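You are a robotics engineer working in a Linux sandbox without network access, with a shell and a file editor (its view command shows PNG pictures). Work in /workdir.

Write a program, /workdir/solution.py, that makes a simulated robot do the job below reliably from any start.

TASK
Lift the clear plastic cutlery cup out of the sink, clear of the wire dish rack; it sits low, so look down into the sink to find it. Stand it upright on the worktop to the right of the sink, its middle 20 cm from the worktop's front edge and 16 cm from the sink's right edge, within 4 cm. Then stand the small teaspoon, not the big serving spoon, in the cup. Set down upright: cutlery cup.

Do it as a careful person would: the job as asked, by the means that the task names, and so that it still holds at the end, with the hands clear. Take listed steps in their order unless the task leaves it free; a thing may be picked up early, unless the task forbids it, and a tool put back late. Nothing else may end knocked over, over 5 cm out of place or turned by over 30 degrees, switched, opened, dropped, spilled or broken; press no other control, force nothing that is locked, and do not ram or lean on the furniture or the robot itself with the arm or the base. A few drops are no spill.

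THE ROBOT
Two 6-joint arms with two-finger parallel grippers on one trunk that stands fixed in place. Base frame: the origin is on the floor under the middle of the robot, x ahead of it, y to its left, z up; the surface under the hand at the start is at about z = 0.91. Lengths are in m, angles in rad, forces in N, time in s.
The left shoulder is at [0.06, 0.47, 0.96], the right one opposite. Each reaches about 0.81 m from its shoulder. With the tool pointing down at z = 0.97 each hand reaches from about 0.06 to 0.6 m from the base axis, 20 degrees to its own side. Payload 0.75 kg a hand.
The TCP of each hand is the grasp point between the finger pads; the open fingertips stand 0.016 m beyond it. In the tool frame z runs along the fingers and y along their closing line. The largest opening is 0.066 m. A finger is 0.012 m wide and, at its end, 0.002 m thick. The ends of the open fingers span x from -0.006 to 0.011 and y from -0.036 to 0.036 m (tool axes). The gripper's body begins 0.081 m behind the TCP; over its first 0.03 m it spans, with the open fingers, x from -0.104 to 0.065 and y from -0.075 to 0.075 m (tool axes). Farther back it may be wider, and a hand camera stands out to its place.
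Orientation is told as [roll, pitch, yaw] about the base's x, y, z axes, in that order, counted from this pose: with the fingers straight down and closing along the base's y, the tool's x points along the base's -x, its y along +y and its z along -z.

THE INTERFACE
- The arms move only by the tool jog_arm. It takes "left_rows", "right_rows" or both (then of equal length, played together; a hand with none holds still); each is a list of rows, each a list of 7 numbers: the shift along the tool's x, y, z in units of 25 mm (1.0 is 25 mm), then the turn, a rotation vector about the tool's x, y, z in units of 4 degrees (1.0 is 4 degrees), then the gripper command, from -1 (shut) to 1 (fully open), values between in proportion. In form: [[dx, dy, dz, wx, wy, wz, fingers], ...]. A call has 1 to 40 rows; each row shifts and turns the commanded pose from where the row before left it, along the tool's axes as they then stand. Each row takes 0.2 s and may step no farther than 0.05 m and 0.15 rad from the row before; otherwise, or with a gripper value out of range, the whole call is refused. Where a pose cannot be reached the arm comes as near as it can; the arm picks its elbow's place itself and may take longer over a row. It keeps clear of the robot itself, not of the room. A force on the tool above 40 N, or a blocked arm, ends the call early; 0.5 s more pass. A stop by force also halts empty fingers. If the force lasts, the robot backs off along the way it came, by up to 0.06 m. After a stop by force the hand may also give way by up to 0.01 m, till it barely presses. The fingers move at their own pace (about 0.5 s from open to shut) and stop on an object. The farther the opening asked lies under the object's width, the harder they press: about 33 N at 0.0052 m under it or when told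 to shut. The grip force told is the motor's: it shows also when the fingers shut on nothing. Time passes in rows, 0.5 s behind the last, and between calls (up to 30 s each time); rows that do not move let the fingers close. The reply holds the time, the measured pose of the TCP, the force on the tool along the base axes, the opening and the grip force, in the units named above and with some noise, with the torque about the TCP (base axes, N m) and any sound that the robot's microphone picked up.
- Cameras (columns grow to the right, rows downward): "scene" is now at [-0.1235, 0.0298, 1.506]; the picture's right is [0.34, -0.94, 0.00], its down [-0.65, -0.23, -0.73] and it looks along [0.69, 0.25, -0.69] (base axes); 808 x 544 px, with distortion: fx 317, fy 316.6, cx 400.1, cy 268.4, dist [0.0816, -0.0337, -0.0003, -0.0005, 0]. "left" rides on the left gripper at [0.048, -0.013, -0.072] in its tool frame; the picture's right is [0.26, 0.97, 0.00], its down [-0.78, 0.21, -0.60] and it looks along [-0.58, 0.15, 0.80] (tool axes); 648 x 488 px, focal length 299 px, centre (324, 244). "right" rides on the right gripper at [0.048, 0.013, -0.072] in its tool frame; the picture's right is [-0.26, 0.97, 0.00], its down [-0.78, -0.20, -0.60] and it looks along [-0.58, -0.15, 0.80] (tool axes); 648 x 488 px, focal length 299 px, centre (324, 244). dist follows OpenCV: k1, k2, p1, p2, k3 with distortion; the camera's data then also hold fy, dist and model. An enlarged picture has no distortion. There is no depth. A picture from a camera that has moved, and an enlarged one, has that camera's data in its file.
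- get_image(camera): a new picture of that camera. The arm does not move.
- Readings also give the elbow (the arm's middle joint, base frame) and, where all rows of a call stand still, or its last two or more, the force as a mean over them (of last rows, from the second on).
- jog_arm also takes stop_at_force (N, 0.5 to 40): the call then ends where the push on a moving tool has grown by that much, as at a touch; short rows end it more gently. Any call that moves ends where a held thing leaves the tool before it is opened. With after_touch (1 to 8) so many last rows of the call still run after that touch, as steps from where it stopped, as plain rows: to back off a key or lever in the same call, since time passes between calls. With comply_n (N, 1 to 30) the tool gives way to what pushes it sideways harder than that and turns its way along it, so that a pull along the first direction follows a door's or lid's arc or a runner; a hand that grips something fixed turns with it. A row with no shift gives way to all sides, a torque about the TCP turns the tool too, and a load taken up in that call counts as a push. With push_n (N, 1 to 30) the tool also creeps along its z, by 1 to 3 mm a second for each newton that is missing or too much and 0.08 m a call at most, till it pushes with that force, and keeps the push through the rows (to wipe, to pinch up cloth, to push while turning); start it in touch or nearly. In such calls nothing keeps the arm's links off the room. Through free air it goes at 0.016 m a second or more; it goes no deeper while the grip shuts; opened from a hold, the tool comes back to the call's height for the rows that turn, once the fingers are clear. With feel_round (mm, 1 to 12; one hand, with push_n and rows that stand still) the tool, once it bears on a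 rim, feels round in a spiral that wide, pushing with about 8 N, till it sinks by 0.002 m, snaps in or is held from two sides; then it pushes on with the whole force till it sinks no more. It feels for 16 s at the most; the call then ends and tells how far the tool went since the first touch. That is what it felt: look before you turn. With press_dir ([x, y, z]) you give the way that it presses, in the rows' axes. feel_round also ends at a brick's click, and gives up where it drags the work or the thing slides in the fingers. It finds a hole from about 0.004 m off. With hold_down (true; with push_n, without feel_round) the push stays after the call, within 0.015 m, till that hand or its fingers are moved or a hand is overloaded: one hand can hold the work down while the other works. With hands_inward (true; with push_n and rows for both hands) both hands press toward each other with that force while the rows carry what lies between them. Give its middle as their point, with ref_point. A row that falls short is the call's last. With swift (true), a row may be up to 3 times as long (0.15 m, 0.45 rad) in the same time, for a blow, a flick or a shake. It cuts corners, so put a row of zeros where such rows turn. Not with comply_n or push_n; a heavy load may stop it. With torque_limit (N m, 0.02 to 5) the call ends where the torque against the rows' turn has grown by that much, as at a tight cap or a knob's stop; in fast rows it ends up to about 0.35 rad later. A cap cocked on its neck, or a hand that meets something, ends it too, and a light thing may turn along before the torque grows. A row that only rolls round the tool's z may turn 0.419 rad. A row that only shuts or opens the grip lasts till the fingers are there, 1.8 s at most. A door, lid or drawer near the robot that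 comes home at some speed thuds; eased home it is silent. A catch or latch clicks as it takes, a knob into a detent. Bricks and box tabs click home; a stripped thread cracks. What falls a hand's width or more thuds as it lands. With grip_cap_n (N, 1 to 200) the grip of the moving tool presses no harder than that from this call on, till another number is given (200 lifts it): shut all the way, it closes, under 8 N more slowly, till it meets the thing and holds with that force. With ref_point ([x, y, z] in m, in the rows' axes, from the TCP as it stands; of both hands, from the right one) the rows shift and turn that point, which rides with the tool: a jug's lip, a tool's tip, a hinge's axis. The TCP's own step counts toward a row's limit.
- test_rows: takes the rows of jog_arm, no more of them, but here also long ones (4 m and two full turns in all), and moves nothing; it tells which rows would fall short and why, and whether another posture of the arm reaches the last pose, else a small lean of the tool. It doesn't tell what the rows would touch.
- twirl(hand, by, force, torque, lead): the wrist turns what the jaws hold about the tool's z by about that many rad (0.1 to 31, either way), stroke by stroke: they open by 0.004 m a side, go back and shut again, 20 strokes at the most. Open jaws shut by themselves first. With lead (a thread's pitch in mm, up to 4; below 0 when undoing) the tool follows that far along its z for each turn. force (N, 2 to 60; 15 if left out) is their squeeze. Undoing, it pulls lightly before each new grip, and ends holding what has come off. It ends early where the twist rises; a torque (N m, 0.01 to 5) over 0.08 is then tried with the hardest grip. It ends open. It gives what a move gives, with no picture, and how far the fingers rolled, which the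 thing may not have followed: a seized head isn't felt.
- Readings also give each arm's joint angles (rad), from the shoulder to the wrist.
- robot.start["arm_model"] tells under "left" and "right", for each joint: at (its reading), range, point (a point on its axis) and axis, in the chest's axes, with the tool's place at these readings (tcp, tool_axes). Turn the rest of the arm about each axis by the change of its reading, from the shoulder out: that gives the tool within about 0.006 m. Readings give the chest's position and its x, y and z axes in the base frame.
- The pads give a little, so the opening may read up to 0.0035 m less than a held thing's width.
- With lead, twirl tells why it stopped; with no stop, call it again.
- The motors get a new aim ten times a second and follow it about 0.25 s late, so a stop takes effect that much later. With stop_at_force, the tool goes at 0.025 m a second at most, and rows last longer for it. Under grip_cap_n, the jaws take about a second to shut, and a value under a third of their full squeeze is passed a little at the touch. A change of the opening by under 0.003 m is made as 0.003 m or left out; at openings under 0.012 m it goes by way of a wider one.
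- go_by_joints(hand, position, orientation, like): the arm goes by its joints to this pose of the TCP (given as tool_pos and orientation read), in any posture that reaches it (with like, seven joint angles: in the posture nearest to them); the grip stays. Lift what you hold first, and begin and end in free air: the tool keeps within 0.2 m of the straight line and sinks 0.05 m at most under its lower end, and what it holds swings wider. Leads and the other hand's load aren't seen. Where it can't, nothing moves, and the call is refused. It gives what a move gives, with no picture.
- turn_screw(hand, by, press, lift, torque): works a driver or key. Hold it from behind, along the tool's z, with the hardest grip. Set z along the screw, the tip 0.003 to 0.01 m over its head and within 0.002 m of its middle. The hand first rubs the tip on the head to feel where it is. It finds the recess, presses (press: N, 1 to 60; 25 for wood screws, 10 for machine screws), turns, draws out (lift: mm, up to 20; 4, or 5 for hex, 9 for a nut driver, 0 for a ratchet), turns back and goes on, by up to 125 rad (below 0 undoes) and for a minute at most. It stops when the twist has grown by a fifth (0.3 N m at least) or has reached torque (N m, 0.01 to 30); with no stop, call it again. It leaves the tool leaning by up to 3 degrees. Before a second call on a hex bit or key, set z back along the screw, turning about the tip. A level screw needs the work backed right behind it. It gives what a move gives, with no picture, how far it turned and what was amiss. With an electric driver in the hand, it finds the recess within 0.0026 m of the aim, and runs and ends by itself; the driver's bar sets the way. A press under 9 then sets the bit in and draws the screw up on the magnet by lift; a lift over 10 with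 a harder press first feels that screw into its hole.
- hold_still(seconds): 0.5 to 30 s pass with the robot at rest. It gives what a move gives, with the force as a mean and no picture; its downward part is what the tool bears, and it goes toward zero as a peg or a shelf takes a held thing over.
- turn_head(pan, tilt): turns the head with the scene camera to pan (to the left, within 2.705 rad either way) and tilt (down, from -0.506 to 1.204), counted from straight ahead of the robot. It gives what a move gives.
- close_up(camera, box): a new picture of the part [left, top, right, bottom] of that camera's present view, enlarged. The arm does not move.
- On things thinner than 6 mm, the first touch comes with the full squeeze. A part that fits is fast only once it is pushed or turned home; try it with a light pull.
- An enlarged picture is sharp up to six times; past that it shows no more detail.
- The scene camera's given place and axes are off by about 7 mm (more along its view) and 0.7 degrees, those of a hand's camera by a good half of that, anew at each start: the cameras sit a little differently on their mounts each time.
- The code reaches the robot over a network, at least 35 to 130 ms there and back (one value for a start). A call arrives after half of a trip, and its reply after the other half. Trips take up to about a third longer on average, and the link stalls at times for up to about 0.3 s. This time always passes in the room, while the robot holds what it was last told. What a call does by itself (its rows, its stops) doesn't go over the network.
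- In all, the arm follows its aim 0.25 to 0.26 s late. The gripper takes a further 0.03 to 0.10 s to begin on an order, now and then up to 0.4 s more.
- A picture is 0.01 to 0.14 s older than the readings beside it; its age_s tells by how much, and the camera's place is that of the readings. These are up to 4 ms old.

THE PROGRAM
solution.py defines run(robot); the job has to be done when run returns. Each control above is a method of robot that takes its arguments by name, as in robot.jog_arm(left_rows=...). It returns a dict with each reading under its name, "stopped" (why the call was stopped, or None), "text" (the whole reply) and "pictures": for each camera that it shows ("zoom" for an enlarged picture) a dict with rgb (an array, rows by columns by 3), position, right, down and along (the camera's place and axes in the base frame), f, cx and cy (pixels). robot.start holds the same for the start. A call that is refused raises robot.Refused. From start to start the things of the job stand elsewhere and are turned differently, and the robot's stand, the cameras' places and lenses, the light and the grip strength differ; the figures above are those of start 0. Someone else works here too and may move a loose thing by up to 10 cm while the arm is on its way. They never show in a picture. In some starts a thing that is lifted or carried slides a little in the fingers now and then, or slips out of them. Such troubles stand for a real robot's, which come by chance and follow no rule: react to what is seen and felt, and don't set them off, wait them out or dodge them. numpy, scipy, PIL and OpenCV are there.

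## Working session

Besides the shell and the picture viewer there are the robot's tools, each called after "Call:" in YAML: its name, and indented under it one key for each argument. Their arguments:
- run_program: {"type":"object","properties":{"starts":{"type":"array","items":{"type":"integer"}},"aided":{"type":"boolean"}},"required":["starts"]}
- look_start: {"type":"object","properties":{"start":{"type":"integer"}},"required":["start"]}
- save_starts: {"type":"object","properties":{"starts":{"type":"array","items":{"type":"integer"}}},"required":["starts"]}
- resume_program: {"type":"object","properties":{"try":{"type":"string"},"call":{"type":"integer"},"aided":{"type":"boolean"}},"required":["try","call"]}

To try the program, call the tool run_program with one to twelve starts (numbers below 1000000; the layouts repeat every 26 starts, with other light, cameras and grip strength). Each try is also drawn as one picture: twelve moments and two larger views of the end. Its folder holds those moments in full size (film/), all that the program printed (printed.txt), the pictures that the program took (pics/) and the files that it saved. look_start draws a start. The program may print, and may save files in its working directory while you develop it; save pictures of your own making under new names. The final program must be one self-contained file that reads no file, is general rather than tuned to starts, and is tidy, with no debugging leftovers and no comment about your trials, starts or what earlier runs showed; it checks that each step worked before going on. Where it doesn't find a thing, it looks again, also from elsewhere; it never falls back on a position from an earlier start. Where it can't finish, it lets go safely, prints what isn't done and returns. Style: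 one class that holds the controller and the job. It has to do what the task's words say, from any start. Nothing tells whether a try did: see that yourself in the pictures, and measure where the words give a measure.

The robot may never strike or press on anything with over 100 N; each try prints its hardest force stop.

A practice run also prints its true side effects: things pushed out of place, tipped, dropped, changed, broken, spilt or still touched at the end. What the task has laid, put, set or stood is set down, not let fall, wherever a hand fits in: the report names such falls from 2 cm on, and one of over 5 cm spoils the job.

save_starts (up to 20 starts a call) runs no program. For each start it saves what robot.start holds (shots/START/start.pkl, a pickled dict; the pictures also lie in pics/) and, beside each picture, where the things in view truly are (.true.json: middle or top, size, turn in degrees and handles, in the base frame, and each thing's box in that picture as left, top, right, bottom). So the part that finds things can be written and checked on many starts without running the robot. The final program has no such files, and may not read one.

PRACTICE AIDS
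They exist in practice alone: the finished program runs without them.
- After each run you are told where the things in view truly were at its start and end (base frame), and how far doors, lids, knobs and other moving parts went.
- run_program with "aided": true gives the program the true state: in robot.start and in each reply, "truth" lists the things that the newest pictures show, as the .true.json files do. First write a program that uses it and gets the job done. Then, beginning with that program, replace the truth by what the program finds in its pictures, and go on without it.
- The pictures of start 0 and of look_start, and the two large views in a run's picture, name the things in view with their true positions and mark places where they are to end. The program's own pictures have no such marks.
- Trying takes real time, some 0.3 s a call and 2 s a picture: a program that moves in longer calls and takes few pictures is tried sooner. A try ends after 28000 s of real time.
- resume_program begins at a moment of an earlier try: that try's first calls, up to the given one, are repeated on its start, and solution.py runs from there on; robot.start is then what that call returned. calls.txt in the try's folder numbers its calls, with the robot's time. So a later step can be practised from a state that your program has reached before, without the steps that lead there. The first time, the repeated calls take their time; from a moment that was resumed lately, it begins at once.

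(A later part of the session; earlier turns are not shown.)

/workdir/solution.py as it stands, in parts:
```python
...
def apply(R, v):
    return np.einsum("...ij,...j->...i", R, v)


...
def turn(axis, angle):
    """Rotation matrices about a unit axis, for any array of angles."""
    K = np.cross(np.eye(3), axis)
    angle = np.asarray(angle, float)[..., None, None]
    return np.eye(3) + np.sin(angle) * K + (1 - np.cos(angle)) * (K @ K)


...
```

View /workdir/runs/006_start4/film.png

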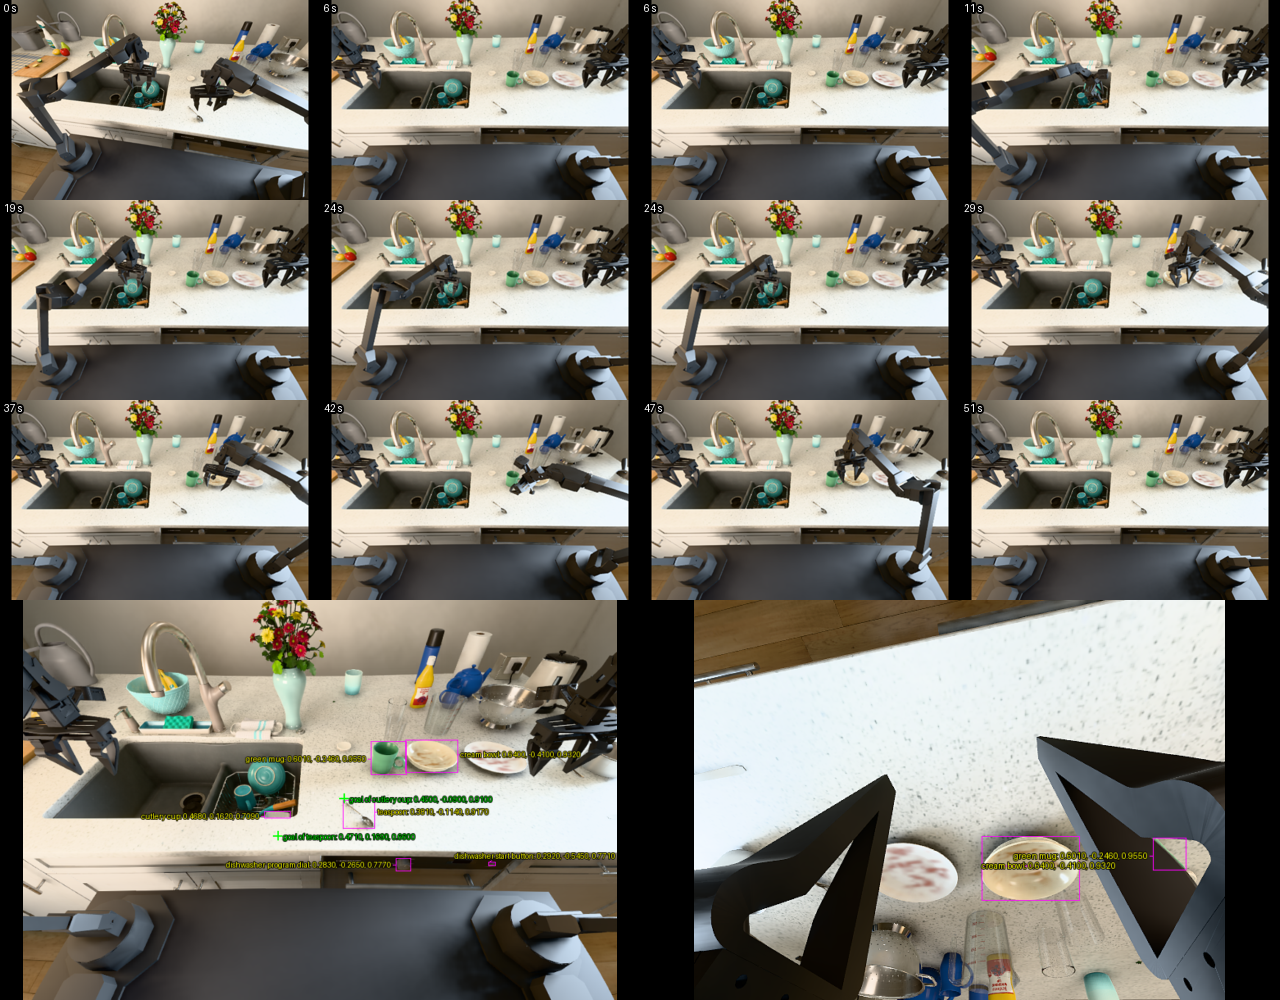

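```bash
cd /workdir && mkdir -p old && cp -r src old/src1 && cat > src/10_geometry.py <<'EOF'
"""Take the cutlery cup out of the sink, stand it on the worktop and stand the teaspoon in it.

Poses are 4 x 4 matrices in the base frame; most helpers also take whole arrays of them.
"""
import itertools
from types import SimpleNamespace as Record

import cv2
import numpy as np
from scipy import ndimage
from scipy.optimize import least_squares
from scipy.spatial.transform import Rotation

HANDS = ("left", "right")
X, Y, Z = np.eye(3)

# The job: worktop height, and the cup's place from the front edge and from the sink.
TOP = 0.91
FROM_EDGE, FROM_SINK = 0.20, 0.16
CLUTTER = 0.50  # tall and transparent things stand farther back than this from the edge

# The arms.
TOOL_DOWN = np.diag([-1.0, 1.0, -1.0])
JOINTS = [0, 1, 3, 4, 5, 6]
SAG = np.radians([0.0, 1.2, 0.35, 0.0, 0.0, 0.0])
FRICTION = np.radians([0.17, 0.95, 0.38, 0.15, 0.28, 0.18])
EASY_RANGE = np.array([[-2.0, 2.0], [-1.3, 1.2], [0.65, 2.7], [-2.6, 2.6], [0.2, 2.16], [-3.0, 3.0]])
OPEN, AJAR, SHUT = 0.066, 0.036, 0.0
FINGERTIP = np.array([0.0037, 0.0, 0.016])
TIP_CORNERS = np.array([[x, y, 0.016] for y in (-0.033, 0.033) for x in (0.0085, -0.001)])
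FINGERS = np.array([[0.003 + i * x, j * y, z] for x, y, z in ((0.005, 0.021, 0.016), (0.011, 0.034, -0.02),
                    (0.017, 0.048, -0.05)) for i in (-1, 1) for j in (-1, 0, 1)])
BODY = np.array([[x, y, z] for x in (-0.106, -0.05, 0.01, 0.067) for y in (-0.077, -0.026, 0.026, 0.077)
                 for z in (-0.08, -0.125)] + [[0.06, y, -0.062] for y in (-0.03, 0.03)])

# The cup, from the middle of its foot: the hook is on its -y side.
CUP_HEIGHT, CUP_FLOOR, CUP_HALF, CUP_TAPER = 0.108, 0.005, 0.047, np.radians(8)

# The teaspoon, from the worktop under its middle: the bowl is toward +x.
SPOON_HALF = 0.07


# ---------------------------------------------------------------- geometry

def norm(v):
    return np.linalg.norm(v, axis=-1)


def unit(v):
    return v / np.maximum(norm(v), 1e-12)[..., None]


def apply(R, v):
    return np.einsum("...ij,...j->...i", R, v)


def transposed(R):
    return np.swapaxes(R, -1, -2)


def turn(axis, angle):
    """Rotation matrices about a unit axis, for any array of angles."""
    K = np.cross(np.eye(3), axis)
    angle = np.asarray(angle, float)[..., None, None]
    return np.eye(3) + np.sin(angle) * K + (1 - np.cos(angle)) * (K @ K)


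def from_rotvec(v):
    return Rotation.from_rotvec(v).as_matrix()


def to_rotvec(R):
    return Rotation.from_matrix(R).as_rotvec()


def heading(v):
    return np.arctan2(v[..., 1], v[..., 0])


def frame(R, p):
    T = np.zeros(np.broadcast_shapes(np.shape(R)[:-2], np.shape(p)[:-1]) + (4, 4))
    T[..., :3, :3], T[..., :3, 3], T[..., 3, 3] = R, p, 1
    return T


def origin(T):
    return T[..., :3, 3]


def axes(T):
    return T[..., :3, :3]


def inverted(T):
    return frame(transposed(axes(T)), -apply(transposed(axes(T)), origin(T)))


def placed(T, points):
    """Points given in the frame T, as the base sees them."""
    return points @ transposed(axes(T)) + (origin(T)[..., None, :] if T.ndim > 2 else origin(T))


def shifted(T, shift):
    return frame(axes(T), origin(T) + shift)


def backed(T, distance):
    """A tool pose drawn back along its fingers."""
    return shifted(T, -distance * axes(T)[..., 2])


def nudged(T, change):
    """A pose shifted and turned a little in its own axes."""
    return T @ frame(from_rotvec(change[..., 3:]), change[..., :3])


def difference(start, end):
    """Shift and rotation vector from one pose to another, in the first one's axes."""
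    step = inverted(start) @ end
    return np.concatenate([origin(step), to_rotvec(axes(step))], -1)


def between(start, end, shares):
    """Poses at the given shares of the straight way from one pose to another."""
    return nudged(start, np.asarray(shares)[:, None] * difference(start, end))


def eased(count):
    """Shares of a way for rows that start and end gently."""
    speed = np.minimum(np.minimum(np.arange(count), np.arange(count)[::-1]) + 1, 3)
    return np.cumsum(speed) / speed.sum()


# -------------------------------------------------------------- kinematics

def read_arm(model, chest):
    """Shoulder, link lengths and joint senses of one arm."""
    points, at = np.array(model["point"]) + chest, model["at"]
    upper = points[3] - points[1]
    lean = np.arctan2(np.cross(Z, upper) @ model["axis"][1], upper[2])
    return Record(shoulder=points[1], sense=np.sign(model["axis"][0][2]), upper=norm(upper),
                  crank=lean - at[1], fore=norm(points[5] - points[3]),
                  hand=norm(np.array(model["tcp"]) + chest - points[5]))


def elbow_of(arm, q):
    return arm.shoulder + arm.upper * (turn(Z, arm.sense * q[..., 0]) @ turn(Y, q[..., 1] + arm.crank))[..., 2]


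def forward(arm, q):
    """Tool pose at the joint angles q."""
    fore = turn(Z, arm.sense * q[..., 0]) @ turn(Y, q[..., 1] + q[..., 2])
    R = fore @ turn(Z, arm.sense * q[..., 3]) @ turn(Y, q[..., 4]) @ turn(Z, arm.sense * q[..., 5])
    return frame(R, elbow_of(arm, q) + arm.fore * fore[..., 2] + arm.hand * R[..., 2])


def inverse(arm, T):
    """Joint angles for a tool pose, with the elbow up; NaN out of reach."""
    w = origin(backed(T, arm.hand)) - arm.shoulder
    d = norm(w)
    with np.errstate(invalid="ignore"):
        lift = np.arccos((arm.upper ** 2 + d ** 2 - arm.fore ** 2) / (2 * arm.upper * d))
        drop = np.arccos((arm.fore ** 2 + d ** 2 - arm.upper ** 2) / (2 * arm.fore * d))
    slope = np.arccos(w[..., 2] / d)
    shoulder = slope - lift - arm.crank
    W = transposed(turn(Z, heading(w)) @ turn(Y, slope + drop)) @ axes(T)
    roll = heading(W[..., 2])
    V = turn(Z, -roll) @ W
    return np.stack([arm.sense * heading(w), shoulder, slope + drop - shoulder, arm.sense * roll,
                     np.arctan2(V[..., 0, 2], V[..., 2, 2]),
                     arm.sense * np.arctan2(V[..., 1, 0], V[..., 1, 1])], -1)


def slack(q):
    """Least angle that the joints have left before a limit, full stretch or a straight wrist."""
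    return np.nan_to_num(np.minimum(q - EASY_RANGE[:, 0], EASY_RANGE[:, 1] - q).min(-1), nan=-1.0)


def gap(beside, above):
    """Signed distance to an upright prism, from the distances beside it and above it."""
    return np.where((beside > 0) & (above > 0), np.hypot(beside, above), np.maximum(beside, above))
EOF
cat > src/20_camera.py <<'EOF'


# ----------------------------------------------------------------- cameras

def make_view(picture, camera, q):
    """A picture with its camera's pose as told; calibration corrects `pose` later."""
    R = from_rotvec(to_rotvec(np.array([picture["right"], picture["down"], picture["along"]]).T))
    told = frame(R, np.array(picture["position"], float))
    return Record(camera=camera, q=q, rgb=np.asarray(picture["rgb"]), dist=picture.get("dist"),
                  f=np.array([picture["f"], picture.get("fy") or picture["f"]]),
                  centre=np.array([picture["cx"], picture["cy"]]) - 0.5, told=told, pose=told)


def project(view, points):
    """Pixels of base-frame points."""
    local = (points - origin(view.pose)) @ axes(view.pose)
    n = local[..., :2] / np.maximum(local[..., 2:], 1e-4)
    if view.dist is not None:
        r2 = np.minimum((n ** 2).sum(-1, keepdims=True), 2.6)
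        n = n * (1 + r2 * (view.dist[0] + r2 * (view.dist[1] + r2 * view.dist[4])))
    return n * view.f + view.centre


def in_picture(view, pixels, border=1):
    return ((pixels >= border) & (pixels <= np.array(view.rgb.shape[1::-1]) - 1 - border)).all(-1)


def sample(image, pixels):
    """Bilinear image values at an array of pixels."""
    flat = np.clip(pixels, -1e4, 1e4).reshape(-1, 2).astype(np.float32)
    padded = np.pad(flat, ((0, -len(flat) % 1024), (0, 0))).reshape(-1, 1024, 2)
    values = cv2.remap(image, padded, None, cv2.INTER_LINEAR, borderMode=cv2.BORDER_REPLICATE)
    return values.reshape(-1, *image.shape[2:])[:len(flat)].reshape(pixels.shape[:-1] + image.shape[2:])


def plane_grid(T, low, high, step):
    """Points of a rectangle that spans low..high along the first two axes of the frame T."""
    a, b = np.meshgrid(np.arange(low[0], high[0], step), np.arange(low[1], high[1], step), indexing="ij")
    return placed(T, np.stack([a, b, 0 * a], -1))


def rectify(view, grid):
    """The picture as seen on a grid of points, and which of them it covers."""
    pixels = project(view, grid)
    return sample(view.rgb, pixels).astype(np.float32), in_picture(view, pixels)


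def on_plane(eye, rays, height):
    return eye + rays * ((height - eye[..., 2:]) / rays[..., 2:])


def blur(image, sigma):
    return cv2.GaussianBlur(image, (0, 0), sigma)


def masked_blur(image, mask, sigma):
    weight = mask.astype(np.float32).reshape(mask.shape + (1,) * (image.ndim - 2))
    return blur(image * weight, sigma) / (blur(weight, sigma).reshape(weight.shape) + 1e-6)


# ------------------------------------------------------------- the worktop

def find_sink_corner(view):
    """Frame at the sink's front right corner: bright worktop outside, dark basin inside."""
    step, length, band = 0.005, 56, 8
    kernel = np.zeros((length + band, length + band), np.float32)
    kernel[:band, band:] = kernel[band:, :band] = 1
    kernel[band:2 * band, band:] = kernel[band:, band:2 * band] = -1
    best, corner = 0.6, None
    for yaw in np.radians(np.arange(-15, 16, 2.5)):
        grid = plane_grid(frame(turn(Z, yaw), TOP * Z), (0.15, -0.6), (1.0, 1.0), step)
        colour, seen = rectify(view, grid)
        score = cv2.matchTemplate(colour.mean(-1), kernel, cv2.TM_CCOEFF_NORMED, mask=np.abs(kernel))
        contrast = cv2.matchTemplate(colour.mean(-1), kernel, cv2.TM_CCORR) / (kernel > 0).sum()
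        score = np.where((contrast > 25) & seen[band:1 - length, band:1 - length], np.nan_to_num(score), 0)
        i, j = np.unravel_index(score.argmax(), score.shape)
        if score[i, j] > best:
            best, corner = score[i, j], frame(turn(Z, yaw), grid[i + band, j + band])
    return corner


def find_border(view, start, along, bright, span, reach):
    """A point on a straight border whose bright side lies toward `bright`, and its direction."""
    plane = frame(np.array([along, bright, Z]).T, start)
    grid = plane_grid(plane, (span[0], reach[0]), (span[1], reach[1]), 0.001)
    colour, seen = rectify(view, grid)
    grey = cv2.GaussianBlur(colour.mean(-1), (0, 0), sigmaX=1.0, sigmaY=3.0)
    inside = ndimage.minimum_filter1d(grey, 24, axis=1)
    rise = np.zeros_like(grey)
    rise[:, 2:-15] = np.minimum(grey[:, 4:-13], inside[:, 17:]) - grey[:, :-17]
    rise *= ndimage.minimum_filter1d(seen, 30, axis=1)
    rows = np.arange(0, len(grid), 4)
    rows = rows[rise[rows].max(1) > 20]
    if len(rows) < 12:
        return None
    points = grid[rows, rise[rows].argmax(1)]
    pairs = np.random.default_rng(0).integers(len(points), size=(300, 2))
    ways = unit(points[pairs[:, 0]] - points[pairs[:, 1]])
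    close = norm(np.cross(points - points[pairs[:, :1]], ways[:, None])) < 0.002
    close &= (np.abs(ways @ along) > 0.997)[:, None]
    chosen = points[close[close.sum(1).argmax()]]
    if len(chosen) < 12:
        return None
    way = np.linalg.svd(chosen - chosen.mean(0))[2][0]
    return Record(point=chosen.mean(0), way=way * np.sign(way @ along), support=len(chosen))


def find_things(view, grid):
    """Cells of a 2 mm grid that differ from the worktop by more than its specks and shadows do."""
    colour, seen = rectify(view, grid)
    colour = cv2.medianBlur(colour.astype(np.uint8), 7).astype(np.float32) + 8
    plain = np.median(colour[seen], 0)
    shade = colour / plain
    tint = norm(shade / shade.mean(-1, keepdims=True) - 1)
    return ndimage.binary_opening(seen & ((tint > 0.17) | (shade.mean(-1) < 0.4)), np.ones((9, 9)))


# -------------------------------------------------------- self-calibration

def speckles(view, grid, allowed):
    """Features of the worktop's pattern: their camera rays and descriptors."""
    colour, seen = rectify(view, grid)
    grey, eye = colour.mean(-1), origin(view.pose)
    fineness = norm(grid - eye) ** 1.5 / np.sqrt(eye[2] - TOP) / view.f[0]
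    usable = seen & allowed & (fineness < 0.002)
    if usable.sum() < 3000:
        return None
    usable &= ndimage.minimum_filter(blur(grey, 2.0) > 0.55 * np.percentile(grey[usable], 80), 11)
    detail = masked_blur(grey, usable, 0.7) - masked_blur(grey, usable, 6.0)
    detail /= np.sqrt(masked_blur(detail ** 2, usable, 25.0)) + 0.7
    image = np.clip(128 + 32 * detail * usable, 0, 255).astype(np.uint8)
    sift = cv2.SIFT_create(2500)
    places = {(round(k.pt[0], 1), round(k.pt[1], 1)) for k in sift.detect(image, usable.astype(np.uint8))
              if k.size < 9}
    if len(places) < 20:
        return None
    keys, words = sift.compute(image, [cv2.KeyPoint(u, v, 5.0, 0) for u, v in sorted(places)])
    cells = np.array([k.pt for k in keys])
    points = grid[0, 0] + cells[:, 1:] * (grid[1, 0] - grid[0, 0]) + cells[:, :1] * (grid[0, 1] - grid[0, 0])
    return Record(places=points[:, :2].astype(np.float32), rays=unit((points - eye) @ axes(view.pose)),
                  words=unit(words - words.mean(0)))


def match_speckles(a, b):
    """Rays of two views that meet the same specks of the worktop."""
    if a is None or b is None:
        return None
    alike = a.words @ b.words.T
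    for axis in (0, 1):
        alike[np.abs(a.places[:, axis, None] - b.places[:, axis]) > 0.07] = -1
    j = alike.argmax(1)
    i = np.flatnonzero((alike.argmax(0)[j] == np.arange(len(j))) & (alike.max(1) > 0.62))
    if len(i) < 15:
        return None
    _, agree = cv2.findHomography(a.places[i], b.places[j[i]], cv2.RANSAC, 0.001, maxIters=4000)
    if agree is None or agree.sum() < 15:
        return None
    i = i[agree[:, 0] > 0]
    i = i[np.linspace(0, len(i) - 1, min(len(i), 30)).astype(int)]
    return a.rays[i], b.rays[j[i]]


def fingertip_corners(view):
    """Pixels of the four corners of the open fingertips, in the order of TIP_CORNERS."""
    grey = cv2.cvtColor(view.rgb, cv2.COLOR_RGB2GRAY)
    mirrored = view.camera == "left"
    grey = grey[:, ::-1] if mirrored else grey
    corners = []
    for (u0, u1, v0, v1), ways in (((150, 290, 160, 270), (-77, -10)), ((380, 520, 115, 225), (-132, 165))):
        patch = cv2.resize(grey[v0:v1, u0:u1], None, fx=3, fy=3, interpolation=cv2.INTER_CUBIC)
        dark = cv2.threshold(patch, 0, 1, cv2.THRESH_BINARY_INV | cv2.THRESH_OTSU)[1]
        labels, _ = ndimage.label(dark)
        v, u = np.nonzero(labels == np.bincount(labels[dark > 0], minlength=1).argmax())
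        for way in np.radians(ways):
            out = u * np.cos(way) + v * np.sin(way)
            tip = out > out.max() - 1
            corners.append([(u[tip].mean() - 1) / 3 + u0, (v[tip].mean() - 1) / 3 + v0])
    corners = np.array(corners)
    if mirrored:
        corners = corners[[2, 3, 0, 1]] * [-1, 1] + [grey.shape[1] - 1, 0]
    return corners


def mount_shift(view, tool):
    """How far a hand camera sits off its told place, from the open fingertips; None if unclear."""
    seen, tips = fingertip_corners(view), placed(tool, TIP_CORNERS)
    fit = least_squares(lambda shift: (project(view, tips - axes(view.pose) @ shift) - seen).ravel(), np.zeros(3))
    return fit.x if np.abs(fit.fun).max() < 2.0 and norm(fit.x) < 0.016 else None


def corrected(view, arms, errors):
    """A camera's true pose, given its arm's six joint offsets and its six mounting errors."""
    error, pose = errors[view.camera], view.told
    if view.camera in arms:
        arm = arms[view.camera]
        pose = forward(arm, view.q + error[:6]) @ inverted(forward(arm, view.q)) @ pose
    return nudged(pose, error[6:])


def solve_errors(views, matches, arms):
    """The errors of arms and cameras under which all views agree on the worktop's specks."""
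    cameras = (*HANDS, "scene")
    mean = np.zeros((3, 12))
    spread = np.array([[*np.radians([2, 0.6, 0.6, 4, 1, 4]), *[0.004] * 3, *np.radians([0.4] * 3)]] * 2
                      + [[*[0] * 6, 0.007, 0.007, 0.01, *np.radians([0.7] * 3)]])
    play = np.array([*[0.0007] * 3, *np.radians([0.1] * 3)])
    for k, hand in enumerate(HANDS):
        shifts = [mount_shift(v, forward(arms[hand], v.q)) for v in views if v.camera == hand]
        shifts = [shift for shift in shifts if shift is not None]
        if shifts:
            mean[k, 6:9], spread[k, 6:9] = np.median(shifts, 0), 0.0007
    which = np.concatenate([np.tile(pair, (len(rays[0]), 1)) for pair, rays in matches.items()])
    rays = np.concatenate([np.stack(rays, 1) for rays in matches.values()])

    def errors_of(x):
        return dict(zip(cameras, mean + spread * x[:36].reshape(3, 12)))

    def residuals(x):
        errors = errors_of(x)
        poses = nudged(np.array([corrected(v, arms, errors) for v in views]), play * x[36:].reshape(-1, 6))[which]
        spots = on_plane(origin(poses), apply(axes(poses), rays), TOP)
        apart = (spots[:, 0, :2] - spots[:, 1, :2]) / (0.002 * norm(norm(spots - origin(poses))))[:, None]
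        return np.r_[x, (apart / (1 + apart ** 2 / 4) ** 0.25).ravel()]

    return errors_of(least_squares(residuals, np.zeros(36 + 6 * len(views)), max_nfev=10).x)
EOF
```

```text
(no output)
```

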